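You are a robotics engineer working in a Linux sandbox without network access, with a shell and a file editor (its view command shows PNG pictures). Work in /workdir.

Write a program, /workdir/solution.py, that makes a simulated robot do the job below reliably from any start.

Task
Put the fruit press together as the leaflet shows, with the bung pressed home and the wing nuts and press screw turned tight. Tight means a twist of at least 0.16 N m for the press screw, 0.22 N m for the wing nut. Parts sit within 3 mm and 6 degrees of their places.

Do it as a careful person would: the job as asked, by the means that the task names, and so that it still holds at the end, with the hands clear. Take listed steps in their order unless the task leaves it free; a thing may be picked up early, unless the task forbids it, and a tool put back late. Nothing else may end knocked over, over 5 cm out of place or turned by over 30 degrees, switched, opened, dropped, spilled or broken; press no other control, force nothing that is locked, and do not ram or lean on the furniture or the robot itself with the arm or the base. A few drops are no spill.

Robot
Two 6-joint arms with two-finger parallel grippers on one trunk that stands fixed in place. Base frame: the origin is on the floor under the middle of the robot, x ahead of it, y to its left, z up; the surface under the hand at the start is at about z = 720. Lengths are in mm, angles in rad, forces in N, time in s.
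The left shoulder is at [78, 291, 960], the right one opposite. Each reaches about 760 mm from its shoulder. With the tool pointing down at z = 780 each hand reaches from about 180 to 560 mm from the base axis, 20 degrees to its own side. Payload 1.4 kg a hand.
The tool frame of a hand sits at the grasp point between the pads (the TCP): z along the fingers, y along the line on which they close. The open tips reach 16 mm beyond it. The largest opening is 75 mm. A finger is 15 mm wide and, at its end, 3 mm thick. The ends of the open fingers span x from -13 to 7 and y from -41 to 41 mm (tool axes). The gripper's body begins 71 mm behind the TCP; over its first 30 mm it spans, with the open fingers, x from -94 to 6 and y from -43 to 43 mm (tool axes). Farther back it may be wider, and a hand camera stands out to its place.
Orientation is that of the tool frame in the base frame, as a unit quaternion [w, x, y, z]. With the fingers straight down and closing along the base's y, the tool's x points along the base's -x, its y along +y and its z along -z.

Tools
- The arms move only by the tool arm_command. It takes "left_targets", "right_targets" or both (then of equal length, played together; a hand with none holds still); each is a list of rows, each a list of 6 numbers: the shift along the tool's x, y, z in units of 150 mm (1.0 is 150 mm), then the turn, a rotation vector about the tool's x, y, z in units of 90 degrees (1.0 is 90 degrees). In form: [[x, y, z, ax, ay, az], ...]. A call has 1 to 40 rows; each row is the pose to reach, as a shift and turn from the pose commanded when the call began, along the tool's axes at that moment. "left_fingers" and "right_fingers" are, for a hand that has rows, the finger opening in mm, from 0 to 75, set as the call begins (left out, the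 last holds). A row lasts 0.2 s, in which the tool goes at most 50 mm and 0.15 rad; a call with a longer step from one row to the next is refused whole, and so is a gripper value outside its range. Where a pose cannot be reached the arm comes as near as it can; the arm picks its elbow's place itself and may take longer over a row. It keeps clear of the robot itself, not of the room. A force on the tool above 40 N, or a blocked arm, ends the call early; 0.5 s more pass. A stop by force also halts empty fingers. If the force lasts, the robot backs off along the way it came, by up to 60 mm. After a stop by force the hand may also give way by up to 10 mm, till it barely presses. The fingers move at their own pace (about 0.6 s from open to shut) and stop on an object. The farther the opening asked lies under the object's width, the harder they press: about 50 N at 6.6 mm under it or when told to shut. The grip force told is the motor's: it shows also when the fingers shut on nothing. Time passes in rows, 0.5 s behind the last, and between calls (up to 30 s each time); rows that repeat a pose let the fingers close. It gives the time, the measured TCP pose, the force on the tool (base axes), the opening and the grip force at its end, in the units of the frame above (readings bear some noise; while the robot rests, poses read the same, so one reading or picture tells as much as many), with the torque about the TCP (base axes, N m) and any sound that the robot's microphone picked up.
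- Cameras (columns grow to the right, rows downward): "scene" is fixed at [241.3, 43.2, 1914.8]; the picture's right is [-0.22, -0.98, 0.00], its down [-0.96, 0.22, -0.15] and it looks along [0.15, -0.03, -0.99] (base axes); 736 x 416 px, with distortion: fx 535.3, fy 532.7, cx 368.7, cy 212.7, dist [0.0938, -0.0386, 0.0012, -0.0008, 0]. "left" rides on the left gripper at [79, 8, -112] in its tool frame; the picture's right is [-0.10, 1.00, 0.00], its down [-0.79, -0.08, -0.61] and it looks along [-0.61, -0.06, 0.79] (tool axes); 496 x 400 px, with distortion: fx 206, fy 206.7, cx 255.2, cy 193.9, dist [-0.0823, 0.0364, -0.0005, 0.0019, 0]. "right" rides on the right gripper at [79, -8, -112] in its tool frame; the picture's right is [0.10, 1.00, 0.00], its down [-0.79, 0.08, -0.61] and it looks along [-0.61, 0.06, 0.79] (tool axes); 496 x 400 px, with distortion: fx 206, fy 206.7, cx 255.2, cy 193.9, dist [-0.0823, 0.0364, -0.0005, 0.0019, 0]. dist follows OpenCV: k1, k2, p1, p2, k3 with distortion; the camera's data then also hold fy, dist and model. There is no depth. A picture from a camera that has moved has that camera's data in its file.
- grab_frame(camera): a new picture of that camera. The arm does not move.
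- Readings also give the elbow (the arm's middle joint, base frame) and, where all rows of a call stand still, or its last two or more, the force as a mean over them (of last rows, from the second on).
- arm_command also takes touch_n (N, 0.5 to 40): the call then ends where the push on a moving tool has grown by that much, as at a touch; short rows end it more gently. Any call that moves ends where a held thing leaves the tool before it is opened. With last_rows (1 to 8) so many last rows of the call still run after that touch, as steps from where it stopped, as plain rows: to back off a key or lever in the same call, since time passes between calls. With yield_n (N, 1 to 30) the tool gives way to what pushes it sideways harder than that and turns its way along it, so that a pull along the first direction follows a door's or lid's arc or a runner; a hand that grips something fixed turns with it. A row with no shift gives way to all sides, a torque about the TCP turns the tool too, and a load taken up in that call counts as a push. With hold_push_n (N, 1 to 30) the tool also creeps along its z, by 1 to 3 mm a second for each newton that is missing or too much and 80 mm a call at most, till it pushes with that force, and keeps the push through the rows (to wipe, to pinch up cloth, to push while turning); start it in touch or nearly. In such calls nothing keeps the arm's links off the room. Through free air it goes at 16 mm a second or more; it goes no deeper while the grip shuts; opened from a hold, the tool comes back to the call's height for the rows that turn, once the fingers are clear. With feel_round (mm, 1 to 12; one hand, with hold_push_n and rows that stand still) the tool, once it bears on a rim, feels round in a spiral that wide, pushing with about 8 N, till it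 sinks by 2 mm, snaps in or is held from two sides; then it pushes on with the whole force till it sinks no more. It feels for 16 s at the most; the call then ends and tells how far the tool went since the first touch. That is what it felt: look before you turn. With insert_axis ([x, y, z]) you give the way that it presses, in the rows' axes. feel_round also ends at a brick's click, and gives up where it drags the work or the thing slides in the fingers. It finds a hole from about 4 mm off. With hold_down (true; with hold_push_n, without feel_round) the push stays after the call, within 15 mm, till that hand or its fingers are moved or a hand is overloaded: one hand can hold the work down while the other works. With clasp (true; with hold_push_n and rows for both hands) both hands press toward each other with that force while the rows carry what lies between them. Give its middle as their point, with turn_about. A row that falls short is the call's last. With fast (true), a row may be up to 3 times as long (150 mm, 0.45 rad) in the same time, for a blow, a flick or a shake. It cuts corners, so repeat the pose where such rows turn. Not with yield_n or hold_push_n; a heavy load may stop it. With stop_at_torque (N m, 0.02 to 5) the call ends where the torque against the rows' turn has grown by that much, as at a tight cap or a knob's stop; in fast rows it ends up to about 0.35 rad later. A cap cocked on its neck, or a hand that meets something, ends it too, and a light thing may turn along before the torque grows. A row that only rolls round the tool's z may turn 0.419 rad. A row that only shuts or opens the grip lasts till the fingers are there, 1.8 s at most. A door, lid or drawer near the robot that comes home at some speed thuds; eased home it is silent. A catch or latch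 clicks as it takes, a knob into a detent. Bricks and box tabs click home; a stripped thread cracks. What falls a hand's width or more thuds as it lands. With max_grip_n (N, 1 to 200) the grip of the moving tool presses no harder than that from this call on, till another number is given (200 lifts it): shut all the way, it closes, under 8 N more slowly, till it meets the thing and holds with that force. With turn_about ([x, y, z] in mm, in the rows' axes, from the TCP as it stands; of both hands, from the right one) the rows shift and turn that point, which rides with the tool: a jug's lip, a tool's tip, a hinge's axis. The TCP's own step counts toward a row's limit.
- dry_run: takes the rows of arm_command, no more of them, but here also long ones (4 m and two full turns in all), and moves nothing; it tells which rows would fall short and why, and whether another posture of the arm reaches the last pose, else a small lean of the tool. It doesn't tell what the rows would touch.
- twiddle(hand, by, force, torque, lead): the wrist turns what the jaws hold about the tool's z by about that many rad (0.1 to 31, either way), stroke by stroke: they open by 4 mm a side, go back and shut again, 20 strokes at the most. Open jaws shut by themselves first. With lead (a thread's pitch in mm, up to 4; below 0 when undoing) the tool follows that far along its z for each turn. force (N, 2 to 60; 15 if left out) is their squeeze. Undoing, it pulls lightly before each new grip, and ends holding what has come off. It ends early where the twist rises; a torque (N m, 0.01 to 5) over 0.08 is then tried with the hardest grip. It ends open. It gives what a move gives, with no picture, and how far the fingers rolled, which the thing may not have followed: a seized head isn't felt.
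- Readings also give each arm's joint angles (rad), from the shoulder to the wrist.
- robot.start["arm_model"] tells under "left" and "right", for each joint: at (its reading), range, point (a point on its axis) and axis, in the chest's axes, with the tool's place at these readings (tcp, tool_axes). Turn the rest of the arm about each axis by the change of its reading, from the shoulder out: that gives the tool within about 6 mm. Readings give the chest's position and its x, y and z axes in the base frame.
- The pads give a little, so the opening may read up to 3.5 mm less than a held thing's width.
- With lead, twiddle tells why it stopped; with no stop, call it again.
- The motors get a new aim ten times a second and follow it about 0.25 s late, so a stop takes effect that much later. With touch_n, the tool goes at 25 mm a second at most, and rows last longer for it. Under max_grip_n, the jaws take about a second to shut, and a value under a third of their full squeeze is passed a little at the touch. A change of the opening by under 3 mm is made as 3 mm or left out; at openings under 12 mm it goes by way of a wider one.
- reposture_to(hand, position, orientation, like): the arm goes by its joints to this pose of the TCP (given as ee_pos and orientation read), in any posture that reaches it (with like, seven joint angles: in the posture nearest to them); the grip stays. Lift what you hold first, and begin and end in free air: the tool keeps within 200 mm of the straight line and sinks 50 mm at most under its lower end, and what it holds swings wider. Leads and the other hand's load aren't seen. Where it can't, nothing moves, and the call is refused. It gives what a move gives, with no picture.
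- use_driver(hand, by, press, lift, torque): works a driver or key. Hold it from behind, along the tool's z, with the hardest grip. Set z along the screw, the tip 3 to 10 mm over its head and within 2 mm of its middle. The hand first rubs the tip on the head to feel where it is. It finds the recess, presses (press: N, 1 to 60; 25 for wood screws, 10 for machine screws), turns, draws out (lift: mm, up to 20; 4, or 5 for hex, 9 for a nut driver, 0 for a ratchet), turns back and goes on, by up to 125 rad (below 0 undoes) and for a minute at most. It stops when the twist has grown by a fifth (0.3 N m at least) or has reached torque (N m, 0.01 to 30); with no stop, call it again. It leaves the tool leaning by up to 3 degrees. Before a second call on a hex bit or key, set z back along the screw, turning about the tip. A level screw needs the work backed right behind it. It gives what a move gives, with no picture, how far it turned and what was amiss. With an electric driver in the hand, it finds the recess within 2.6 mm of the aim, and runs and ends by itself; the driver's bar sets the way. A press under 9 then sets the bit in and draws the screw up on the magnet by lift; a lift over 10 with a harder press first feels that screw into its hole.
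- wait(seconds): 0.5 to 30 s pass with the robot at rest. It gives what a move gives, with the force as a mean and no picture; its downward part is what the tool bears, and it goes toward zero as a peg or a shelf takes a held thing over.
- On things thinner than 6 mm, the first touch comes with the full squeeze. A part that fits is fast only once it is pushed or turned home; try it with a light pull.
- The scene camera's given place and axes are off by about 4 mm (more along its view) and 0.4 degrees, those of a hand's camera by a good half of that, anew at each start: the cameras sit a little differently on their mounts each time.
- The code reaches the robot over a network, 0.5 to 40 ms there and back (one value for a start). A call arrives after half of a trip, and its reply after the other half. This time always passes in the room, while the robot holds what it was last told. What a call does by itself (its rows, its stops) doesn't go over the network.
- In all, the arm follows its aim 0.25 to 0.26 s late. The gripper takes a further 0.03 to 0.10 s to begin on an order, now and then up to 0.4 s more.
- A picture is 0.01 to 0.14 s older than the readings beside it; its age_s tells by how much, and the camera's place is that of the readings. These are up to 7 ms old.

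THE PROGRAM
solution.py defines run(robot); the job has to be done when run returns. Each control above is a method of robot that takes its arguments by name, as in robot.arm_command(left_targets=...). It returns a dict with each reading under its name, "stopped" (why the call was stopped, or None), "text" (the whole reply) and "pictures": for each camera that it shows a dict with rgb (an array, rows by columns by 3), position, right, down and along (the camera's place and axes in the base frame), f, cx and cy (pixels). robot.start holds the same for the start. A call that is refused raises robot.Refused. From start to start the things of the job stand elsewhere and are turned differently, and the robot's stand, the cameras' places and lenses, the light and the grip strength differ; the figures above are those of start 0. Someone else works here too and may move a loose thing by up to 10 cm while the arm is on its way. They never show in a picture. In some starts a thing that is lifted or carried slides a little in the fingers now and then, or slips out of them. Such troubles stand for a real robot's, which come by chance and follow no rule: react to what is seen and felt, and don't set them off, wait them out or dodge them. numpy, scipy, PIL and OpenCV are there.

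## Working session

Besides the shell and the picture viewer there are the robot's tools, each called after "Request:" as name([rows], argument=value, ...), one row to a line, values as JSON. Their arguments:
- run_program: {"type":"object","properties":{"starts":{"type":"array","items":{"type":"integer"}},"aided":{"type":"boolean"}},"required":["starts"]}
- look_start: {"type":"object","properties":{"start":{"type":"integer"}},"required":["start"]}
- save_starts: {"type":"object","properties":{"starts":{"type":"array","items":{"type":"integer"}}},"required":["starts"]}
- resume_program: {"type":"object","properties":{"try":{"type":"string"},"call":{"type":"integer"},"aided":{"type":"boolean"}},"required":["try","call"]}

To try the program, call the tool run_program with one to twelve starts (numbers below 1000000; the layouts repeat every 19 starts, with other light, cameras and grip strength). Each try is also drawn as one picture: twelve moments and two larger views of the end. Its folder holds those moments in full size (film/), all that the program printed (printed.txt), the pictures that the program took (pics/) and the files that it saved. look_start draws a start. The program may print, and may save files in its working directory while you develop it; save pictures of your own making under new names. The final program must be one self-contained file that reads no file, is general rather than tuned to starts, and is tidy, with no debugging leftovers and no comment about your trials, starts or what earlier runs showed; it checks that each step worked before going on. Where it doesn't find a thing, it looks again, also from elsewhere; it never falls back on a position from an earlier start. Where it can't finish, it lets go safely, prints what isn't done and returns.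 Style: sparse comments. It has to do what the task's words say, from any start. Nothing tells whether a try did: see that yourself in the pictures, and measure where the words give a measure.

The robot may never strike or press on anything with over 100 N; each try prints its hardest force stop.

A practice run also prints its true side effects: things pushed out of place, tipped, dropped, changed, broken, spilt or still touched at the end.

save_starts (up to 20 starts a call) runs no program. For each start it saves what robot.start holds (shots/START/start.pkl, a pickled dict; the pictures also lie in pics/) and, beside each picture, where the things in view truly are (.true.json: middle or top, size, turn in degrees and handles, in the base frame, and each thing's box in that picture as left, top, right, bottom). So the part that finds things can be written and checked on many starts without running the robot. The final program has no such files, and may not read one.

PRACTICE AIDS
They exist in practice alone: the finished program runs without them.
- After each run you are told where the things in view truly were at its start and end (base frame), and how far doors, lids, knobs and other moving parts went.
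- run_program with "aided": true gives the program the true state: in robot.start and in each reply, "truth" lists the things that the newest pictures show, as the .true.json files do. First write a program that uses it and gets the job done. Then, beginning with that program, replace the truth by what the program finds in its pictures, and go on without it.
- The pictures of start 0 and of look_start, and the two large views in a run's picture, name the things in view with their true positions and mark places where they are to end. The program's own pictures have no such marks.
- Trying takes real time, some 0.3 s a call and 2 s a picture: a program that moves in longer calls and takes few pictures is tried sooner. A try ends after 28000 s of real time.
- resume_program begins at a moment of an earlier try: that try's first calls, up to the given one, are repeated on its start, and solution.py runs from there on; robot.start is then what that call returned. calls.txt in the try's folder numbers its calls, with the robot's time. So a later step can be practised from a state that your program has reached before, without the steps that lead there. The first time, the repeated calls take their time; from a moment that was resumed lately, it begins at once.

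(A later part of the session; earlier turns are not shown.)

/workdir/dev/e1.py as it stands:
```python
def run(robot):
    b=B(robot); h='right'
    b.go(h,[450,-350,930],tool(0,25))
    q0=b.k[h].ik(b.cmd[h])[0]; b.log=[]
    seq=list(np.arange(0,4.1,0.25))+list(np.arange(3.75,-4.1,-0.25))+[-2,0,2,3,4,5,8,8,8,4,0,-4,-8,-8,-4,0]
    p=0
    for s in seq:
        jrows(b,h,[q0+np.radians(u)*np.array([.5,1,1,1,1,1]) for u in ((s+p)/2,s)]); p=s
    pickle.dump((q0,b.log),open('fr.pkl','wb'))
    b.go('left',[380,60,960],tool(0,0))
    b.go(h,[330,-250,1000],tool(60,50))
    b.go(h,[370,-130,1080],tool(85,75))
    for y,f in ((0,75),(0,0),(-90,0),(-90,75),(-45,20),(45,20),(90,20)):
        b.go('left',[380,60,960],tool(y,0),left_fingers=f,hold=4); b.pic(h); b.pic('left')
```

```bash
cd /workdir; cat src/e_vision.py
```

```text
# ---------------------------------------------------------------- pictures

# Brightness, red to green and green to blue, as logarithms against the table: middle and spread.
COLOURS = {
    "steel": ((0.55, -0.145, -0.15), (0.5, 0.06, 0.06)),
    "brown": ((-0.7, 0.22, 0.2), (0.4, 0.09, 0.14)),
    "wood": ((-0.1, 0.17, 0.34), (0.5, 0.08, 0.11)),
    "red": ((-0.4, 0.8, 0.0), (0.9, 0.35, 0.2)),
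    "black": ((-0.7, -0.11, -0.12), (0.45, 0.07, 0.07)),
    "brass": ((0.2, 0.06, 0.55), (0.9, 0.09, 0.22)),
    "cream": ((0.85, -0.12, -0.02), (0.35, 0.06, 0.07)),
}
WORK_AREA = (240.0, 770.0, -560.0, 620.0)


def around(point, half):
    return point[0] - half, point[0] + half, point[1] - half, point[1] + half


class View:
    def __init__(self, picture, mount, q, balls):
        self.mount, self.q, self.balls, self.correction = mount, q, balls, mount.correction
        self.pose = self.camera(mount.errors)
        self.focal = np.array([picture["f"], picture.get("fy", picture["f"])])
        self.centre = np.array([picture["cx"], picture["cy"]], float)
        self.dist = np.array(picture.get("dist", np.zeros(5)), float)
        self.rgb = cv2.GaussianBlur(picture["rgb"].astype(np.float32), (0, 0), 0.6)
        self.root = np.sqrt(self.rgb + 10)
        self.size = np.array(self.rgb.shape[1::-1])
        self.maps = {}

    def camera(self, errors):
        return self.correction @ self.mount.camera(self.q, errors)

    @property
    def eye(self):
        return self.pose[:3, 3]

    def project(self, points):
        local = (points - self.eye) @ self.pose[:3, :3]
        depth = np.maximum(local[..., 2], 1e-3)
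        x, y = (np.clip(local[..., i] / depth, -2, 2) for i in (0, 1))
        k1, k2, p1, p2, k3 = self.dist
        r = x * x + y * y
        g = np.maximum(1 + r * (k1 + r * (k2 + r * k3)), 0.7) + 2 * (p1 * y + p2 * x)
        return np.stack([x * g + p2 * r, y * g + p1 * r], -1) * self.focal + self.centre

    def inside(self, uv):
        return ((uv > 3) & (uv < self.size - 4)).all(-1)

    def open_to(self, points):
        """Which points are in the picture and not behind an arm."""
        clear = self.inside(self.project(points))
        balls = carry(self.pose, self.balls[:, :3]) - self.eye
        clear[clear] = ~pierced(points[clear] - self.eye, balls, self.balls[:, 3]).any(1)
        return clear

    def sample(self, image, uv, method=cv2.INTER_LINEAR):
        uv = uv.astype(np.float32)
        return np.concatenate([cv2.remap(image, uv[i:i + 30000], None, method) for i in range(0, len(uv), 30000)])

    def pixel_size(self, point):
        return np.linalg.norm(point - self.eye) / self.focal[0]

    def table_tone(self):
        table = at_height(grid(np.arange(290, 660, 15), np.arange(-400, 500, 15)), TABLE)
        return np.median(np.log(self.sample(self.rgb, self.project(table[self.open_to(table)])[None])[0] + 8), 0)

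    def colour(self, name):
        """How much each pixel looks like the colour, 0 to 1."""
        if "tone" not in self.maps:
            logs = np.log(self.rgb + 8) - self.mount.tone
            self.maps["tone"] = logs @ np.float32([[1 / 3, 1, 0], [1 / 3, -1, 1], [1 / 3, 0, -1]])
        if name not in self.maps:
            middle, width = np.float32(COLOURS[name])
            self.maps[name] = np.exp(-0.25 * (((self.maps["tone"] - middle) / width) ** 2).sum(2) ** 1.5)
        return self.maps[name]

    def grain(self, blur):
        """The direction of the edge at each pixel, as a vector at twice its angle."""
        if blur not in self.maps:
            gx, gy = (cv2.Sobel(self.root, -1, i, 1 - i) / 8 for i in (1, 0))
            tensor = np.dstack([(gx * gx - gy * gy).sum(2), 2 * (gx * gy).sum(2), (gx * gx + gy * gy).sum(2)])
            tensor /= tensor[..., 2:] + 0.12
            self.maps[blur] = cv2.GaussianBlur(tensor[..., :2], (0, 0), blur)
        return self.maps[blur]

    def normals(self, points, tangents):
        along = unit(self.project(points + 0.5 * tangents) - self.project(points))
        return along[..., ::-1] * [-1, 1]

    def support(self, points, normals, blur):
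        """Summed agreement of the picture with each set of edge points."""
        grain = self.sample(self.grain(blur), self.project(points).reshape(-1, points.shape[-2], 2))
        nx, ny = np.moveaxis(normals, -1, 0)
        grain = grain.reshape(points.shape[:-1] + (2,))
        return (grain[..., 0] * (nx * nx - ny * ny) + grain[..., 1] * 2 * nx * ny).sum(-1)

    def match(self, uv, normals, reach):
        """How far along its normal the nearest clear edge lies from each point, and how clear it is."""
        steps = np.arange(-reach - 1.5, reach + 1.51, 0.5)
        lines = uv[:, None] + normals[:, None] * steps[:, None]
        along = normals[:, None, ::-1] * [1, -1]
        profile = sum(self.sample(self.root, lines + k * along, cv2.INTER_CUBIC) for k in (-1, 0, 1)) / 3
        slope = np.linalg.norm(profile[:, 2:] - profile[:, :-2], axis=2)
        peak = (slope[:, 1:-1] >= slope[:, 2:]) & (slope[:, 1:-1] > slope[:, :-2])
        merit = peak * np.minimum(slope[:, 1:-1], 1.5) * np.exp(-(steps[2:-2] / reach) ** 2)
        i, j = np.arange(len(uv)), merit.argmax(1) + 1
        a, b, c = slope[i, j - 1], slope[i, j], slope[i, j + 1]
        fine = np.clip(0.25 * (a - c) / np.minimum(a - 2 * b + c, -1e-6), -0.5, 0.5)
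        return steps[j + 1] + fine, peak.any(1) * np.clip((b - 0.15) / 0.5, 0, 1)


class Room:
    """What stands where, and the fitting of that to pictures."""

    def __init__(self, arms):
        self.arms, self.things, self.area = arms, [], WORK_AREA

    def add(self, part, local=None, holder=None):
        self.things.append(Thing(part, local, holder))
        return self.things[-1]

    def known(self):
        return [thing for thing in self.things if thing.found]

    def hidden(self, eye, points, things):
        hidden = np.zeros(len(points), bool)
        if things:
            poses = np.array([thing.pose for thing in things])
            middles = carry(poses, [[thing.part.middle] for thing in things])[:, 0]
            near = pierced(points - eye, middles - eye, np.array([thing.part.size for thing in things]))
            for thing, M, rays in zip(things, inv(poses), near.T):
                rays = rays & ~hidden
                if rays.any():
                    hidden[rays] = thing.part.hides(carry(M, eye), carry(M, points[rays]))
        return hidden

    def covered(self, view, points, things=None):
        covered = ~view.open_to(points)
        covered[~covered] = self.hidden(view.eye, points[~covered], self.known() if things is None else things)
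        return covered

    def outline(self, view, things):
        """The edge points of things that the view shows, their directions and whose they are."""
        points, tangents, owners = [np.zeros((0, 3))], [np.zeros((0, 3))], [np.zeros(0, int)]
        for k, thing in enumerate(things):
            M = thing.pose
            p, t = thing.part.edges(carry(inv(M), view.eye))
            points.append(carry(M, p))
            tangents.append(t @ M[:3, :3].T)
            owners.append(np.full(len(p), k))
        points, tangents, owners = np.vstack(points), np.vstack(tangents), np.concatenate(owners)
        shown = ~self.covered(view, points) & (np.abs((unit(points - view.eye) * tangents).sum(1)) < 0.985)
        return points[shown], tangents[shown], owners[shown]

    def family(self, thing):
        return [other for other in self.known() if other.rides(thing)]

    def agreement(self, views, *things):
        """How well the views bear the things out, 0 to 1, and how many edge points they show of them."""
        hits, count = 0.0, 0
        for view in views:
            points, tangents, _ = self.outline(view, things)
            if len(points):
                normals = view.normals(points, tangents)
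                gap, weight = view.match(view.project(points), normals, 1.5)
                grain = view.sample(view.grain(0.5), view.project(points)[None])[0]
                lined_up = (grain * np.c_[normals[:, 0] ** 2 - normals[:, 1] ** 2, 2 * normals.prod(1)]).sum(1)
                hits += ((weight > 0.05) * (lined_up > 0.5 * np.linalg.norm(grain, axis=1)) * np.exp(-(gap / 0.9) ** 4)).sum()
                count += len(points)
        return hits / (count + 3), count

    def hues(self, views, thing, spots, screens):
        """For each spot of the thing that the screens leave in sight, how much it has the thing's colour."""
        values, spots = [], carry(thing.pose, spots)
        for view in views if len(spots) else []:
            shown = spots[~self.covered(view, spots, screens)]
            if len(shown):
                values += list(view.sample(view.colour(thing.part.colour), view.project(shown)[None])[0])
        return np.array(values)

    def tint(self, views, thing):
        values = self.hues(views, thing, thing.part.spots, [other for other in self.known() if other is not thing])
        return values.sum() / (len(values) + 1)

    def shade(self, views, point):
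        """How bright a small spot is against the surface round it, as a logarithm."""
        probes, ratios = point + at_height(np.r_[ngon(2, 4), ngon(10, 8)], 0), [0.0]
        for view in views:
            if view.open_to(probes).all():
                light = np.log(view.sample(view.rgb, view.project(probes)[None])[0].mean(1) + 8)
                ratios.append(light[:4].mean() - np.median(light[4:]))
        return np.mean(ratios)

    def adjust(self, views, movers, marks=(), reaches=(3, 2, 1.5), learn=False):
        """Fits the movers (thing: spread) to the views. With marks, things that stay, it fits the cameras too."""
        things = [t for t in self.known() if t in marks or any(t.rides(mover) for mover in movers)]
        cameras = learn or bool(marks)
        mounts = list(dict.fromkeys(view.mount for view in views)) if cameras else []
        bases = {**movers, **{m: np.linalg.cholesky(m.doubt) for m in mounts},
                 **{view: view.mount.jitter for view in views if cameras}}
        ends = np.cumsum([basis.shape[1] for basis in bases.values()])
        slot = {key: slice(end - basis.shape[1], end) for (key, basis), end in zip(bases.items(), ends)}
        x, first = np.zeros(ends[-1]), {thing: thing.pose for thing in movers}
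        links = {view: np.zeros((6, len(x))) for view in views}
        given = {view: view.camera(view.mount.errors) for view in views}
        for view in views if cameras else []:
            probes = [view.camera(view.mount.errors + 0.01 * d) for d in bases[view.mount].T]
            links[view][:, slot[view.mount]] = 100 * displacement(given[view], np.array(probes)).T
            links[view][:, slot[view]] = bases[view]
        if cameras:
            stack = np.vstack([links[view] / np.repeat([1, 0.003], 3)[:, None] for view in views])
            moved = np.concatenate([displacement(given[view], view.pose) / np.repeat([1, 0.003], 3) for view in views])
            x = np.linalg.solve(stack.T @ stack + 1e-3 * np.eye(len(x)), stack.T @ moved)

        def apply():
            for thing, basis in movers.items():
                thing.put(displaced(first[thing], basis @ x[slot[thing]]), thing.holder)
            for view in views if cameras else []:
                errors = view.mount.errors + bases[view.mount] @ x[slot[view.mount]]
                view.pose = displaced(view.camera(errors), bases[view] @ x[slot[view]])

        information = np.eye(len(x))
        for reach in reaches:
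            found = {}
            for view in views:
                points, tangents, owners = self.outline(view, things)
                if len(points):
                    uv, normals = view.project(points), view.normals(points, tangents)
                    gap, weight = view.match(uv, normals, reach)
                    local = inv(np.array([t.pose for t in things]))[owners] @ np.c_[points, np.ones(len(uv))][..., None]
                    found[view] = local, owners, uv + normals * gap[:, None], normals, weight
            for _ in range(2):
                information, pull = np.eye(len(x)), -x
                poses = np.array([thing.pose for thing in things])
                for view, (local, owners, target, normals, weight) in found.items():
                    points = (poses[owners] @ local)[:, :3, 0]
                    uv = view.project(points)
                    gap = ((target - uv) * normals).sum(1)
                    rate = np.stack([((view.project(points + d) - uv) * normals).sum(1) for d in 0.1 * np.eye(3)], 1) * 10
                    J = -np.c_[rate, np.cross(points - view.eye, rate)] @ links[view]
                    for thing, basis in movers.items():
                        own = np.array([t.rides(thing) for t in things])[owners]
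                        J[own, slot[thing]] = np.c_[rate, np.cross(points - thing.pose[:3, 3], rate)][own] @ basis
                    w = weight / (1 + (gap / (0.3 * reach)) ** 2) ** 2 / 0.6 ** 2
                    information = information + J.T @ (J * w[:, None])
                    pull = pull + J.T @ (w * gap)
                x = x + np.linalg.solve(information, pull)
                apply()
        doubt = np.linalg.inv(information)
        for mount in mounts if learn else []:
            mount.errors = mount.errors + bases[mount] @ x[slot[mount]]
            mount.doubt = bases[mount] @ doubt[slot[mount], slot[mount]] @ bases[mount].T

    def swivel(self, view, things, limit):
        """Turns the view's camera, by up to limit degrees, to where it best shows the things."""
        for half, step, blur in ((limit, 0.9, 2.5), (1.0, 0.33, 1.0)):
            points, tangents, _ = self.outline(view, things)
            if len(points) < 30:
                return
            thin = len(points) // 160 + 1
            points, tangents = points[::thin], tangents[::thin]
            spins = turn(np.radians(grid(span(half, step), span(half, step), span(half, 2 * step))) @ view.pose[:3, :3].T)
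            scores = view.support((points - view.eye) @ spins + view.eye, view.normals(points, tangents), blur)
            view.pose = pose(spins[scores.argmax()] @ view.pose[:3, :3], view.eye)

    def choose(self, views, thing, poses, blur, head_start=0.0):
        """Puts the thing at the one of these poses that the views bear out best. The first may have a head start."""
        moves, scores = poses @ inv(thing.pose), np.r_[head_start, np.zeros(len(poses) - 1)]
        for view in views:
            points, tangents, _ = self.outline(view, self.family(thing))
            if len(points) > 5:
                thin = len(points) // 100 + 1
                for i in range(0, len(poses), 1500):
                    M = moves[i:i + 1500]
                    moved = carry(M, points[::thin])
                    normals = view.normals(moved, tangents[::thin] @ np.swapaxes(M[:, :3, :3], 1, 2))
                    scores[i:i + 1500] += view.support(moved, normals, blur)
        if scores.any():
            thing.put(poses[scores.argmax()], thing.holder)

    def best_views(self, views, point, size, n=3):
        """The views that show the place most closely."""
        probes = point + np.r_[at_height(ngon(0.6 * size, 6), 0), [12 * UP]]
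        merits = [(~self.covered(view, probes)).mean() ** 2 / view.pixel_size(point) for view in views]
        return [views[i] for i in np.argsort(merits)[::-1][:n] if merits[i] > 0]

    def silhouette(self, view, things):
        mask = np.zeros(view.rgb.shape[:2], np.uint8)
        for thing in things:
            for solid in thing.part.solids:
                corners = carry(thing.pose, solid)
                if ((corners - view.eye) @ view.pose[:3, 2]).min() > 20:
                    cv2.fillConvexPoly(mask, cv2.convexHull(np.int32(view.project(corners).round())), 1)
        return mask

    def vacant(self, view):
        """The pixels that show none of the known things."""
        return np.float32(1 - cv2.dilate(self.silhouette(view, self.known()), np.ones((3, 3))))

    def spill(self, view, thing):
        """How much the thing's colour goes on beyond its outline."""
        gaps = cv2.distanceTransform(1 - self.silhouette(view, [thing]), cv2.DIST_L2, 3)
        pixel = view.pixel_size(thing.middle)
        band = (gaps > 1.5 + 2 / pixel) & (gaps < 3 + 9 / pixel) & (self.vacant(view) > 0)
        return view.colour(thing.part.colour)[band].sum() / (band.sum() + 10)

    def hints(self, views, thing, area, level):
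        """Places in the area where the colours suggest the thing, best first, each with a way to lie."""
        (x0, y0), (x1, y1) = np.maximum(area, self.area)[::2], np.minimum(area, self.area)[1::2]
        step = 1.5 if thing.part.small else 3.0
        xs, ys = np.arange(x0, max(x1, x0 + 20), step), np.arange(y0, max(y1, y0 + 20), step)
        places, hints = grid(xs, ys), []
        masks = [self.vacant(view) if level == TABLE else np.ones_like(view.rgb[..., 0]) for view in views]
        for rest, period, faces in thing.part.rests:
            total, weights = 0.0, 5e-2
            for face, (view, mask) in itertools.product(np.atleast_1d(faces), zip(views, masks)):
                points = at_height(places, level + face)
                coarse = points.reshape(len(xs), len(ys), 3)[2::4, 2::4]
                shown = np.float32(view.open_to(coarse.reshape(-1, 3))).reshape(coarse.shape[:2])
                if shown.any():
                    uv = view.project(points).reshape(len(xs), len(ys), 2)
                    weight = cv2.resize(shown, uv.shape[1::-1]) * view.sample(mask, uv) / view.pixel_size(points.mean(0))
                    total, weights = total + weight * view.sample(view.colour(thing.part.colour), uv), weights + weight
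            if np.ndim(total) == 0:
                break
            plan, best = np.float32(total / weights), np.zeros((len(xs), len(ys)), np.float32)
            half = int(thing.part.size / step) + 8
            for yaw in np.arange(0, period or 1, 15):
                mask = np.zeros((2 * half + 1,) * 2, np.uint8)
                for solid in thing.part.solids:
                    corners = carry(pose(rz(yaw)) @ rest, solid)[:, 1::-1] / step + half
                    cv2.fillConvexPoly(mask, cv2.convexHull(np.int32(corners.round())), 1)
                ring = cv2.dilate(mask, np.ones((11, 11))) - cv2.dilate(mask, np.ones((3, 3)))
                best = np.maximum(best, cv2.filter2D(plan, -1, np.float32(mask / mask.sum() - 0.8 * ring / ring.sum())))
            peaks = np.flatnonzero((best == cv2.dilate(best, np.ones((13, 13)))) & (best > 0.06))
            hints += [(best.flat[i], places[i], rest, period) for i in peaks]
        return [hint[1:] for hint in sorted(hints, key=lambda hint: -hint[0])]

    def try_at(self, views, thing, place, rest, period, level, half):
        """Tries all turns and small shifts of the thing about a place, and leaves it at the best."""
        pixel = min(view.pixel_size(np.r_[place, level]) for view in views)
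        step = max(1.5 * pixel, half / 5)
        shifts = at_height(grid(span(half, step), span(half, step)), 0)
        turns = span(15, min(15, np.degrees(1.5 * step / thing.part.size))) if period else np.zeros(1)
        best = (-np.inf,)
        for yaw in np.arange(0, period or 1, 30):
            thing.put(pose(rz(yaw), (*place, level)) @ rest)
            centre, scores, count = np.r_[place, level], 0.0, 15
            for view in views:
                points, tangents, _ = self.outline(view, self.family(thing))
                if len(points):
                    thin = len(points) // 120 + 1
                    spun = (points[::thin] - centre) @ np.swapaxes(rz(turns), 1, 2) + centre
                    normals = view.normals(spun, tangents[::thin] @ np.swapaxes(rz(turns), 1, 2))
                    scores = scores + view.support(spun[:, None] + shifts[:, None], normals[:, None], 1.0)
                    count += spun.shape[1]
            if count > 15 and scores.max() / count > best[0]:
                i, j = np.unravel_index(scores.argmax(), scores.shape)
                best = scores.max() / count, pose(rz(yaw + turns[i]), centre + shifts[j]) @ rest
        if len(best) > 1:
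            thing.put(best[1])

    def merit(self, views, thing):
        fit, count = self.agreement(views, thing)
        colour = self.tint(views, thing) - (2 * self.spill(views[0], thing) if thing.part.slim else 0)
        return fit * np.clip(0.5 + colour / 0.4, 0, 1) * min(1.0, count / 50 if len(views) > 1 else count / 25)

    def evidence(self, view, thing, unseen=1.0):
        """How well edges and colour bear the thing out, if the view shows enough of it."""
        fit, count = self.agreement([view], thing)
        return fit + min(self.tint([view], thing), 0.2) if count > 15 else unseen

    def absent(self, view, thing):
        """Whether the view plainly shows the thing's place without it."""
        others, place = [other for other in self.known() if not other.rides(thing)], thing.local
        if self.covered(view, carry(thing.pose, thing.part.spots), others).mean() > 0.3 or self.tint([view], thing) > 0.08:
            return False
        fit = self.agreement([view], thing)[0]
        self.adjust([view], {thing: spread(3, 3, 1, az=3)}, reaches=(6, 4, 2))
        fit, thing.local = max(fit, self.agreement([view], thing)[0] - 0.1), place
        return fit < 0.2

    def refine(self, views, thing, reaches=(3, 2, 1.5)):
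        """Fits a thing that rests on something level, also in the turns that look alike, and tells how well it fits."""
        freedom = np.c_[spread(4, 4, 0.4, az=8), spread_about(thing.pose, thing.pose, az=5 * thing.part.small)]
        self.adjust(views, {thing: freedom}, reaches=reaches)
        first, floor, results = thing.pose, thing.corners[:, 2].min(), []
        shifts = pose(p=at_height(grid(span(5, 1), span(5, 1)), 0))
        for other in [None] + [np.eye(4)] * thing.part.small + thing.part.alike:
            if other is not None:
                thing.put(first @ other, thing.holder)
                if thing.corners[:, 2].min() < floor - 1:
                    continue
                if thing.part.small:
                    self.choose(views, thing, shifts @ thing.pose, 1.0)
                self.adjust(views, {thing: freedom}, reaches=reaches)
            fit, count = self.agreement(views, thing)
            signs = self.hues(views, thing, thing.part.telltale, self.known()) - 0.3
            stays = other is None or np.trace(other) > 3.99
            results.append(((fit - 0.3) * count + 8 * signs.sum() + 30 * self.tint(views, thing) + 5 * stays, thing.local))
        dbg("  alike", np.array([result[0] for result in results])) if thing.part.alike else None
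        thing.local = max(results, key=lambda result: result[0])[1]
        merit, M = self.merit(views, thing), thing.pose
        if thing.part.pitch and slant(M) > 45:
            # A nut that has rolled onto one wing is gripped as if it lay level.
            thing.put(M @ pose(rz(-np.degrees(np.arctan(M[2, 0] / M[2, 1])))), thing.holder)
        return merit

    def search(self, views, thing, area=WORK_AREA, level=TABLE, least=0.42, shun=()):
        """Looks for the thing, unless it is borne out best where it is. If it isn't found, it keeps no place."""
        best, known = (least, None), thing.pose if thing.found else None
        thing.local = thing.holder = None
        taken = self.known()
        hints = [hint for hint in self.hints(views, thing, area, level)
                 if self.room_at(np.r_[hint[0], level + 5], taken) > 0
                 and all(np.linalg.norm(hint[0] - place[:2]) > 15 for place in shun)]
        for hint in [None] * (known is not None) + hints[:3 + 2 * len(thing.part.rests)]:
            if best[0] > 0.62 and (len(thing.part.rests) == 1 or np.linalg.norm(hint[0] - best[1][:2, 3]) > 25):
                continue
            thing.local = None
            near = self.best_views(views, np.r_[hint[0] if hint else known[:2, 3], level + 15], thing.part.size)
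            if not near:
                continue
            if hint:
                self.try_at(near, thing, *hint, level, 6 + thing.part.size / 8)
            else:
                thing.put(known)
            merit = self.refine(near, thing) + 0.03 * (hint is None)
            dbg("  try", thing, merit)
            if merit > best[0] and self.room_at(carry(thing.pose, thing.part.spots), taken) > -1.5:
                best = merit, thing.pose
        thing.local = best[1]
        return thing.found

    def reconsider(self, view, thing, least):
        """Looks for a loose thing anew, in all its ways to lie, where it is taken to be."""
        level, place = thing.corners[:, 2].min(), thing.local
        if not self.search([view], thing, around(thing.middle, 30 + thing.part.size / 2), level if level > TABLE + 8 else TABLE, least):
            thing.local = place
            return False
        return True

    def room_at(self, points, things):
        points = np.atleast_2d(points)
        return self.clearance(np.c_[points, np.zeros(len(points))], things, floor=False)

    def clearance(self, balls, things, cap=40.0, floor=True):
        """The least distance of each set of balls from the things and the table."""
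        flat = balls.reshape(-1, 4)
        gaps = np.minimum(flat[:, 2] - flat[:, 3] - TABLE, cap) if floor else np.full(len(flat), cap, float)
        for thing in things:
            reach = thing.part.size + cap + flat[:, 3]
            near = np.flatnonzero(((flat[:, :3] - thing.middle) ** 2).sum(1) < reach ** 2)
            for frame, (hx, hy, hz, corner, wall) in thing.part.bulk if len(near) else []:
                x, y, z = (np.abs(carry(inv(thing.pose @ frame), flat[near, :3])) - [hx - corner, hy - corner, hz]).T
                side = np.hypot(np.maximum(x, 0), np.maximum(y, 0)) + np.minimum(np.maximum(x, y), 0) - corner
                side = np.maximum(side, -side - wall)
                gap = np.hypot(np.maximum(side, 0), np.maximum(z, 0)) + np.minimum(np.maximum(side, z), 0)
                gaps[near] = np.minimum(gaps[near], gap - flat[near, 3])
        return gaps.reshape(balls.shape[:-1]).min(-1)
```

```bash
cd /workdir; cat src/f_plan.py; cat dev/debug.py; cat exp/e1.py
```

```text
# ---------------------------------------------------------------- planning

# Where on the pads a part is taken (tool x and z), and what that costs.
BITES = ((-2, 3, 0.0), (0, 8, 0.15), (3, 11.5, 0.5), (0, 11.5, 0.5))
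NO_WAY = 1e3
ABOVE_ALL = TABLE + 135
NEAR_EDGE = 300.0
SPARE, PINCH_SPARE = 14.0, 9.0


def fingertips(gap):
    """The corners of the fingers' ends and of the gripper's body, in the tool frame."""
    half = np.asarray(gap, float)[..., None, None] / 2
    corners = np.array([[8, 2, 16], [-5, 2, 16], [-94, 26, -48.0]]) + half * [0, 1, 0]
    return np.concatenate([corners, corners * [1, -1, 1]], -2)


def grasps_of(part, holds, room, arm):
    """All ways to take a part by these holds: tool poses in its frame, widths and costs."""
    poses, widths, costs = [], [], []
    spins = pose(pointing(0, np.arange(-180, 180, 5.0)))
    for (frame, width, cost), flip, (x, z, extra) in itertools.product(holds, (0, 180), BITES):
        ways = frame @ pose(rz(flip)) @ spins @ shift(-x, 0, -z)
        hand = arm.hand_balls(width + 10)
        balls = np.concatenate([carry(ways, hand[:, :3]), np.tile(hand[:, 3:], (len(ways), 1, 1))], -1)
        ways = ways[room.clearance(balls, [Thing(part, np.eye(4))], 4, floor=False) > 2.9]
        poses += list(ways)
        widths += [width] * len(ways)
        costs += [cost + extra] * len(ways)
    return np.array(poses), np.array(widths), np.array(costs)


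def pinches_of(thing):
    """Ways to pinch a slim thing anyhow as it lies, also with the hand leaned sideways."""
    yaw, lean, tilt = grid(np.arange(0, 360, 7.5), (-30, -20, -10, 0, 10, 20, 30), np.arange(-30, 60, 5)).T
    points = (carry(thing.pose, np.r_[thing.part.corners, thing.part.points]) - thing.middle) @ rz(yaw)
    points *= np.abs(points[..., :1]) < 22
    low, high = points.min(1), points.max(1)
    widths, centres = (high - low)[:, 1], thing.middle + (rz(yaw) @ (low + high)[..., None])[..., 0] / 2
    tools = pose(rz(yaw) @ rx(lean) @ pointing(0, tilt), centres) @ shift(-1.5, 0, -11.5)
    lift = thing.corners[:, 2].min() + 2 - carry(tools, fingertips(widths + PINCH_SPARE))[..., 2].min(1)
    tools[:, 2, 3] += np.maximum(lift, 0)
    costs, usable = (widths - widths.min()) / 25 + (lean / 40) ** 2 + np.maximum(lift, 0) / 6, (lift < 7) & (widths < 62)
    return inv(thing.pose) @ tools[usable], widths[usable], costs[usable]


class Stop:
    """A pose in which a part is put down or taken up. It is reached from above, the last way (entry) in touch."""

    def __init__(self, local, on=None, entry=0.0, lands=None, cost=0.0, spare=8.0, peek=None):
        self.local, self.on, self.entry, self.cost, self.spare = local, on, entry, cost, spare
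        self.lands, self.peek = lands, peek

    @property
    def where(self):
        return self.local if self.on is None else self.on.pose @ self.local

    def holds(self, thing):
        """Whether the thing is here already."""
        if not thing.found or self.on is None or thing.holder is not self.on:
            return False
        error = (thing.pose - (self.where if self.lands is None else self.lands))[:3, 3]
        return np.linalg.norm(error[:2]) < 2 and error[2] < 3 and slant(thing.pose) < 5

    @property
    def rise(self):
        return max(self.entry + 24, ABOVE_ALL - self.where[2, 3])


class Planner:
    def __init__(self, room):
        self.room, self.grasps, self.shunned = room, {}, []
        trunk = Part("trunk", None, 0, 0)
        trunk.slab(300, 800, 0, 215, 0, 0, x=12)
        self.fixtures = [Thing(trunk.finish(), on_table(0, 0))]

    def obstacles(self, *apart):
        return [thing for thing in self.room.known() if thing not in apart] + self.fixtures

    def clearance(self, arm, q, gap):
        """How far the arm and its load keep from all things, and from the height to which any loose thing reaches."""
        balls = arm.balls(q, gap)[..., :-13, :]
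        links = arm.link_balls(q)[..., 5:, :]
        if arm.cargo:
            part = arm.cargo.part
            points = carry(arm.tool(q) @ arm.cargo.local, np.r_[part.corners, part.spots])
            balls = np.concatenate([balls, np.concatenate([points, 0 * points[..., :1]], -1)], -2)
        balls = np.concatenate([balls, links], -2)
        above = (balls[..., 2] - balls[..., 3]).min(-1) - ABOVE_ALL + 45
        return np.minimum(self.room.clearance(balls, self.obstacles(arm.cargo), 30.0), above)

    def route(self, arm, goal, gap):
        """Corners of a way in joint space that keeps off everything."""
        start, lift = arm.q, np.array([0, -1, 0, 1, 0, 0.0])
        low, high = arm.chain.limits.T + [[0.08], [-0.08]]
        rooms = self.clearance(arm, np.array([start, goal]), gap)
        ends = arm.chain.fk(np.array([start, goal]))

        def clear(corners, most):
            for a, b in zip([start, *corners], corners):
                path = np.linspace(a, b, int(np.abs(b - a).max() / 0.05) + 3)
                apart = np.linalg.norm(arm.chain.fk(path)[:, None, :2, 3] - ends[:, :2, 3], axis=-1)
                need = np.minimum((rooms - 2 + 0.15 * apart).min(1), most)
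                if (self.clearance(arm, path, gap) < need).any():
                    return False
            return True

        def length(corners):
            return np.linalg.norm(np.diff([start, *corners], axis=0) * [3, 3, 2, 1, 1, 0.7], axis=1).sum()

        def climbs(q):
            straight = arm.chain.ik(pose(p=np.outer([40, 80, 120], UP)) @ arm.chain.fk(q))
            steps = [[]] + [list(straight[:k + 1]) for k in np.flatnonzero(arm.margin(straight) > 0.03)]
            return steps + [way + [np.clip([q, *way][-1] + by * lift, low, high)] for way in steps[:3] for by in (0.12, 0.3)]

        rng, ups, downs = np.random.default_rng(0), climbs(start), [way[::-1] + [goal] for way in climbs(goal)]
        ways = sorted((up + down for up in ups for down in downs), key=length)
        middles = np.clip((start + goal) / 2 + 0.35 * lift + rng.normal(0, [0.25, 0.25, 0.3, 0.4, 0.3, 0.5], (120, 6)), low, high)
        ways += sorted((ups[rng.integers(len(ups))] + [q] + downs[rng.integers(len(downs))]
                        for q in middles[middles[:, 2] > 0.5]), key=length)
        for most, corners in itertools.product((22, 10), ways):
            if clear(corners, most):
                return corners
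        raise Failed("no free way for the arm")

    def way_out(self, thing):
        """The least shift along the table after which the thing can be lifted past what overhangs it."""
        points, others = carry(thing.pose, thing.part.points), self.obstacles(thing)
        if thing.holder is None:
            for distance in (0, 8, 16, 24, 32, 40):
                shifts = at_height(ngon(distance, 12), 0)
                lifts = (points + shifts[:, None])[:, None] + np.outer(np.arange(3, 45, 8), UP)[:, None]
                rooms = [self.room.room_at(lift.reshape(-1, 3), others) for lift in lifts[:12 if distance else 1]]
                if max(rooms) > (3 if distance else 0):
                    return shifts[np.argmax(rooms)]
        return np.zeros(3)

    def slides(self, thing, farthest):
        """For each direction, the shifts along the table that are open to the thing, with the room that they gain."""
        points, others = carry(thing.pose, thing.part.points), self.obstacles(thing)
        first = self.room.room_at(points, others)
        for direction in at_height(ngon(1, 24), 0):
            steps = []
            for way in np.outer(np.arange(8, farthest + 1, 8), direction):
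                room = self.room.room_at(points + way, others)
                if room < min(first - 1, 3) or thing.middle[0] + way[0] < NEAR_EDGE:
                    break
                steps.append((min(room, 25) - first - 0.1 * np.linalg.norm(way), way))
            if steps:
                yield steps

    def roomier(self, thing):
        """Places close by with more room, to which the thing can be slid."""
        steps = sorted(itertools.chain(*self.slides(thing, 40)), key=lambda step: -step[0])
        return [Stop(pose(p=way) @ thing.pose) for _, way in steps[:3]]

    def rakes(self, thing, stave):
        """How an upright stave can shift the thing to more room, best first: its first pose and its way."""
        options, others = [], self.obstacles(thing, stave)
        for steps, aside in itertools.product(self.slides(thing, 96), (0, -4, 4, -7, 7)):
            ahead = unit(steps[0][1])
            start = thing.middle + ahead * (((thing.corners - thing.middle) @ ahead).min() - 13)
            start = pose(rz(heading(ahead)), np.r_[start[:2], thing.corners[:, 2].min() + 3]) @ shift(y=aside)
            for gain, way in [(0, -8 * ahead), (0, 0 * ahead), *steps]:
                if self.room.room_at(carry(start, stave.part.points) + way + 8 * ahead, others) < 2.5:
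                    break
                options.append((gain - 0.2 * abs(aside), start, way + 8 * ahead))
        return [option[1:] for option in sorted(options, key=lambda option: -option[0]) if option[0] > 4]

    def way_cost(self, stop, way, arm, tools):
        """What it costs to go on along the table from these tool poses."""
        cost = np.zeros(len(tools))
        for moved in (pose(p=way) @ tools, pose(p=way / 2) @ tools):
            cost += self.reach_cost(arm, moved, stop.rise)
            free = cost < NO_WAY
            if free.any():
                cost[free] += self.crowd_cost(arm, moved[free], np.full(free.sum(), 20), stop, [])
        return cost

    def free_places(self, thing, lie, step=45, keep_off=()):
        """For each turn of the thing, lying so, its poses on the open table that suit the one arm, the other and both."""
        y0, y1 = self.room.area[2:]
        spots = at_height(grid(np.arange(NEAR_EDGE + 20, 520, 20), np.arange(y0 + 120, y1 - 120, 20)), TABLE + 20)
        reaches = np.array([np.abs(np.linalg.norm((spots - arm.chain.shoulder)[:, :2], axis=1) - 340) for arm in self.room.arms])
        lie = pose(p=-np.r_[carry(lie, thing.part.middle)[:2], carry(lie, thing.part.corners)[:, 2].min()]) @ lie
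        bulk = thing.part.middle + grid(*(span(half, 30) for half in thing.part.halves))
        footprint, places = np.unique((carry(lie, bulk) * [1, 1, 0]).round(), axis=0), []
        for yaw in range(0, 360, step):
            points = spots[:, None] + footprint @ rz(yaw).T
            rooms = self.room.clearance(np.dstack([points, 0 * points[..., 0]]), self.obstacles(thing), 95, floor=False)
            usable = (rooms > 25) & (points[..., 0].min(1) > NEAR_EDGE)
            for point in keep_off:
                rooms -= 3 * np.maximum(170 - np.linalg.norm((points - point)[..., :2], axis=2).min(1), 0)
            best = {np.argmax(np.where(usable, rooms - 0.3 * reach, -np.inf)) for reach in (*reaches, reaches.max(0))}
            places += [on_table(*spots[k, :2], yaw) @ lie for k in best if usable[k]]
        return places

    def set_downs(self, thing, keep_off=()):
        return [Stop(place) for place in self.free_places(thing, thing.resting, 45, keep_off)]

    def lay_downs(self, thing):
        return [Stop(place, spare=12) for place in self.free_places(thing, thing.part.rests[-1][0], 30)]

    def reach_cost(self, arm, tools, rise):
        cost = 0.0
        for height in (0, rise):
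            margin = arm.margin(arm.solve(shift(z=height) @ tools, exact=False))
            cost = np.maximum(cost, np.where(margin < 0.07, NO_WAY, 4 * np.maximum(0.35 - margin, 0) ** 2 / 0.35))
        return cost

    def crowd_cost(self, arm, tools, gaps, stop, apart, least=1.0):
        """What the nearness of other things costs on the way straight up from these tool poses, and for the view."""
        cost = np.zeros(len(tools))
        for height in np.r_[0, np.arange(12, stop.rise + 20, 25).clip(None, stop.rise)]:
            open_ = np.flatnonzero(cost < NO_WAY)
            if len(open_):
                lifted = shift(z=height) @ tools[open_]
                balls = arm.balls(arm.solve(lifted, exact=False), gaps[open_], lifted)
                room = self.room.clearance(np.delete(balls, np.s_[-13:-8], 1), self.obstacles(*apart), 20, floor=False)
                floor = (balls[..., 2] - balls[..., 3]).min(1) - TABLE
                price = 1.5 * (1 - room / 20) ** 3 + np.maximum(1 - floor / 4, 0)
                cost[open_] = np.maximum(cost[open_], np.where((room < least) | (floor < 1.5 * (least - 1)), NO_WAY, price))
        ahead = carry(shift(z=25) @ tools @ arm.lens, [[0, 0, 30]])
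        view = self.room.clearance(np.dstack([ahead, 0 * ahead[..., 0]]), self.obstacles(*apart), 45, floor=False)
        return cost + 1.5 * (1 - view / 45)

    def plan(self, thing, goals, middles=(), taste=None, rough=False):
        """The first carry of the cheapest chain of carries: its cost, arm, grasp, width and where it ends."""
        part, arms, pinched = thing.part, self.room.arms, rough and thing.part.slim
        if (part, rough) not in self.grasps:
            self.grasps[part, rough] = grasps_of(part, part.holds + part.pinches * rough, self.room, arms[0])
        poses, widths, costs = pinches_of(thing) if pinched else self.grasps[part, rough]
        holder = thing.holder if thing.holder in arms else None
        if holder:
            poses, widths, costs = np.r_[poses, [inv(thing.local)]], np.r_[widths, holder.gap + 2], np.r_[costs, 0]
        n = len(poses)
        stops = [Stop(thing.pose, spare=PINCH_SPARE if pinched else SPARE), *middles, *goals]
        ends = np.arange(len(stops)) > len(middles)
        puts = [stop.where for stop in stops]
        takes = [where if stop.lands is None else stop.lands for stop, where in zip(stops, puts)]
        edge = np.array([[8, 0, 16, 1], [-5, 0, 16, 1], [-94, 0, -48, 1], [100, 0, -125, 1.0]]).T

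        def first_guess(where, stop):
            tools = where @ poses
            above = (tools[:, 2] @ edge).min(1) > TABLE - 0.5
            cost = np.full((len(arms), n), NO_WAY)
            for row, arm in zip(cost, arms):
                row[above] = self.reach_cost(arm, tools[above], stop.rise)
                for tool in [tool for user, tool in self.shunned if user is arm]:
                    near = np.linalg.norm(tools[:, :3, 3] - tool[:3, 3], axis=1) < 20
                    row += 0.7 * near * ((tools[:, :3, :3] * tool[:3, :3]).sum((1, 2)) > 2.9)
            return cost.ravel()

        table = np.full((2, len(stops), len(arms) * n), NO_WAY)
        for i, stop in enumerate(stops):
            if i:
                table[1, i] = first_guess(puts[i], stop) + stop.cost
            if i and not ends[i]:
                table[0, i] = table[1, i] - stop.cost if stop.lands is None else first_guess(takes[i], stop)
            elif i and taste:
                table[1, i] += np.concatenate([taste(arm, puts[i] @ poses) for arm in arms])
        if not holder:
            table[0, 0] = first_guess(takes[0], stops[0])
        checked = table >= NO_WAY
        if holder:
            table[0, 1:, n - 1::n] = NO_WAY
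            table[0, 0, arms.index(holder) * n + n - 1] = 0
        holding = np.tile(costs, len(arms)) + 2.0
        for _ in range(400):
            reached, chains = np.where(np.arange(len(stops)), NO_WAY, 0.0), []
            for _ in range(3 if middles else 1):
                lifted = reached[:, None] + table[0]
                held = lifted.min(0) + holding
                total = held + table[1]
                reached = total.min(1)
                chains.append((np.where(ends, reached, 2 * NO_WAY), total, lifted))
            last = int(np.argmin([chain[0].min() for chain in chains]))
            cost, i = chains[last][0].min(), chains[last][0].argmin()
            if cost >= NO_WAY:
                return None
            sure = True
            for _, total, lifted in chains[last::-1]:
                g, end = total[i].argmin(), i
                i = lifted[:, g].argmin()
                merit = lifted[i] + holding + table[1, end]
                for side, row in ((0, i), (1, end)):
                    if not checked[side, row, g]:
                        sure = False
                        batch = np.argsort(np.where(checked[side, row], 2 * NO_WAY, merit))[:120]
                        batch = batch[~checked[side, row, batch] & (merit[batch] < NO_WAY)]
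                        checked[side, row, batch] = True
                        for k, arm in enumerate(arms):
                            own = batch[batch // n == k]
                            tools = (takes, puts)[side][row] @ poses[own % n]
                            gaps = widths[own % n] + (stops[row].spare if side else stops[0].spare)
                            table[side, row, own] += self.crowd_cost(arm, tools, gaps, stops[row], [thing])
            if sure:
                dbg("plan", thing.part.name, float(cost), "carries", last + 1, arms[g // n], "tilts", tilt_of(takes[0] @ poses[g % n]), tilt_of(puts[end] @ poses[g % n]), "width", widths[g % n], "to", puts[end])
                return cost, arms[g // n], poses[g % n], widths[g % n], stops[end]
        return None


import pickle, time, os, sys
np.set_printoptions(precision=2, suppress=True, linewidth=200)
DEV = dict(n=0, calls=0, t=0.0, live=True)
def fmt(a):
    if isinstance(a, (float, np.floating)): return "%.2f" % a
    if isinstance(a, np.ndarray) and a.shape == (4, 4): return "[%.1f %.1f %.1f yaw %.1f slant %.1f]" % (*a[:3, 3], heading(a[:3, 0]), slant(a))
    if isinstance(a, np.ndarray): return str(a).replace("\n", "")
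    if isinstance(a, Thing): return a.part.name + (fmt(a.pose) if a.found else "[?]")
    if isinstance(a, Arm): return a.side
    if isinstance(a, Hands): return " ".join(fmt(t) for t in a.room.things if t.part.name != "stave") + "".join("\n  %s %s" % (m.side, fmt(m.errors * np.repeat([1, 57.3, 1, 57.3], [3, 8, 3, 3]))) for m in a.arms)
    return str(a)
def dbg_quiet(on): DEV['quiet'] = on
def dbg(*a):
    if DEV.get('quiet'): return
    print("%d/%d %.0f" % (DEV["calls"], DEV["n"], DEV["t"]), *map(fmt, a), flush=True, file=DEV.get("log") or sys.stdout)
def overlay(room, v, sc=2, at=None, half=40, text="", things=None, balls=False):
    im = cv2.resize(v.rgb[:, :, ::-1].clip(0, 255).astype(np.uint8), None, fx=sc, fy=sc, interpolation=cv2.INTER_CUBIC)
    P = room.outline(v, room.known() if things is None else things)[0]
    for p in (v.project(P) + .5) * sc - .5: cv2.circle(im, tuple(np.round(p * 8).astype(int)), 6 if sc < 3 else 8, (0, 255, 0), -1, cv2.LINE_AA, 3)
    if balls:
        for b in v.balls:
            if b[2] > 20: cv2.circle(im, tuple(((v.project(carry(v.pose, b[:3])) + .5) * sc).astype(int)), int(b[3] / b[2] * v.focal[0] * sc), (255, 200, 0), 1)
    if at is not None: im = cv2.getRectSubPix(im, (2 * half * sc, 2 * half * sc), tuple((v.project(np.array(at, float)) + .5) * sc))
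    if v.mount.side != "scene": im = im[::-1, ::-1]
    im = np.ascontiguousarray(im); cv2.putText(im, str(text), (3, 18), 0, .6, (0, 255, 255), 1); return im
def dbg_view(room, v, text=""):
    cv2.imwrite(DEV.get("dir", ".") + "/o%03d.jpg" % getattr(v, "n", DEV["n"]), overlay(room, v, 3, text="%d %s" % (getattr(v, "n", DEV["n"]), text)), [1, 88])
class Tap:
    """Records every call and reply, for replay."""
    def __init__(s, robot):
        s.robot, s.start, s.Refused = robot, robot.start, robot.Refused
        DEV["log"] = open("log.txt", "w")
        s.f = open("tape.pkl", "wb"); pickle.dump(robot.start, s.f)
    def __getattr__(s, name):
        def call(**k):
            r = getattr(s.robot, name)(**k)
            DEV["calls"] += 1; DEV["n"] += name == "grab_frame"; DEV["t"] = r.get("time", DEV["t"])
            if "truth" in r: DEV["truth"] = r["truth"]
            keep = dict(r) if name == "grab_frame" else {a: b for a, b in r.items() if a != "pictures"}
            pickle.dump((name, k, keep), s.f); s.f.flush()
            if r.get("stopped") or any("reach" in a for a in r): dbg("STOPPED", r.get("stopped"), [b for a, b in r.items() if "reach" in a])
            snd = [(a, b) for a, b in r.items() if "sound" in a or "heard" in a]
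            if snd: dbg("SOUND", snd)
            return r
        return call
def tilt_of(M): return "(hd %.0f tilt %.0f)" % (heading(np.cross(M[:3, 1], UP)), np.degrees(np.arctan2(M[2, 0], -M[2, 2]) * -1))
def save_state(h, name):
    th = h.room.things; ref = lambda x: None if x is None else x.side if isinstance(x, Arm) else th.index(x)
    pickle.dump(dict(things=[(t.local, ref(t.holder)) for t in th], scene=(h.scene.errors, h.scene.doubt), tone=h.scene.tone, dev={k: DEV[k] for k in ("n", "calls", "t")},
        arms=[{k: (ref(v) if k == "cargo" else v) for k, v in vars(a).items() if k not in ("robot", "chain", "other")} for a in h.arms],
        extra={k: v for k, v in vars(h).items() if k in ("spots",)}), open(name, "wb"))
def load_state(h, name):
    S = pickle.load(open(name, "rb")); th = h.room.things
    ref = lambda x: None if x is None else getattr(h, x) if isinstance(x, str) else th[x]
    for t, (l, o) in zip(th, S["things"]): t.local, t.holder = l, ref(o)
    h.room.area = WORK_AREA[:2] + around(h.base.middle, 510)[2:]
    h.scene.errors, h.scene.doubt = S["scene"]; h.scene.tone = S.get("tone", np.float32([4.8,4.6,4.4])); DEV.update(S["dev"]); vars(h).update(S["extra"])
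    for a, d in zip(h.arms, S["arms"]): vars(a).update(d); a.cargo = ref(a.cargo); a.tone = np.float32([4.8,4.6,4.4]) if a.tone is None else a.tone
def dbg_weigh(a, path, travelled, free):
    if a.cargo and free and travelled[1:4].all():
        u = a.strain(path, carry(a.cargo.local, a.cargo.part.middle), UP)[-1]; s = (path[-1] - a.q + a.sag) * travelled
        dbg("  weigh", a.cargo.part.name, a.cargo.part.weight + u @ s / (u @ u), "short", np.degrees(path[-1] - a.q), "sag", np.degrees(a.sag))
def resume(robot, origin, state=None):
    """origin: folder of the try that began at the start; state: pickle path."""
    t = Tap(robot)
    if "arm_model" not in t.start or "pictures" not in t.start or len(t.start["pictures"]) < 3:
        t.start = pickle.load(open('/workdir/shots/%s/start.pkl' % origin.split('start')[1], 'rb'))
        t.f.seek(0); t.f.truncate(); pickle.dump(t.start, t.f)
    h = Job(t); load_state(h, '/workdir/runs/' + state); return h
def dbg_save(h, name):
    if name == 'survey': DEV['k'] = 0; return save_state(h, 'survey.pkl')
    dbg('SAVE', DEV['k'], name); save_state(h, 's%d.pkl' % DEV['k']); DEV['k'] += 1
def carry_on(h, k0, skip=()):
    """Runs the steps after s<k0>.pkl."""
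    DEV['k'] = k0 + 1
    try:
        for k, (name, *step) in enumerate(h.steps()):
            if k > k0:
                if name not in skip: h.attempt(*step)
                dbg_save(h, name)
        print('done')
    except Failed as e: print(e)
    h.clear_off()

run0 = run
def run(robot): run0(Tap(robot))
```

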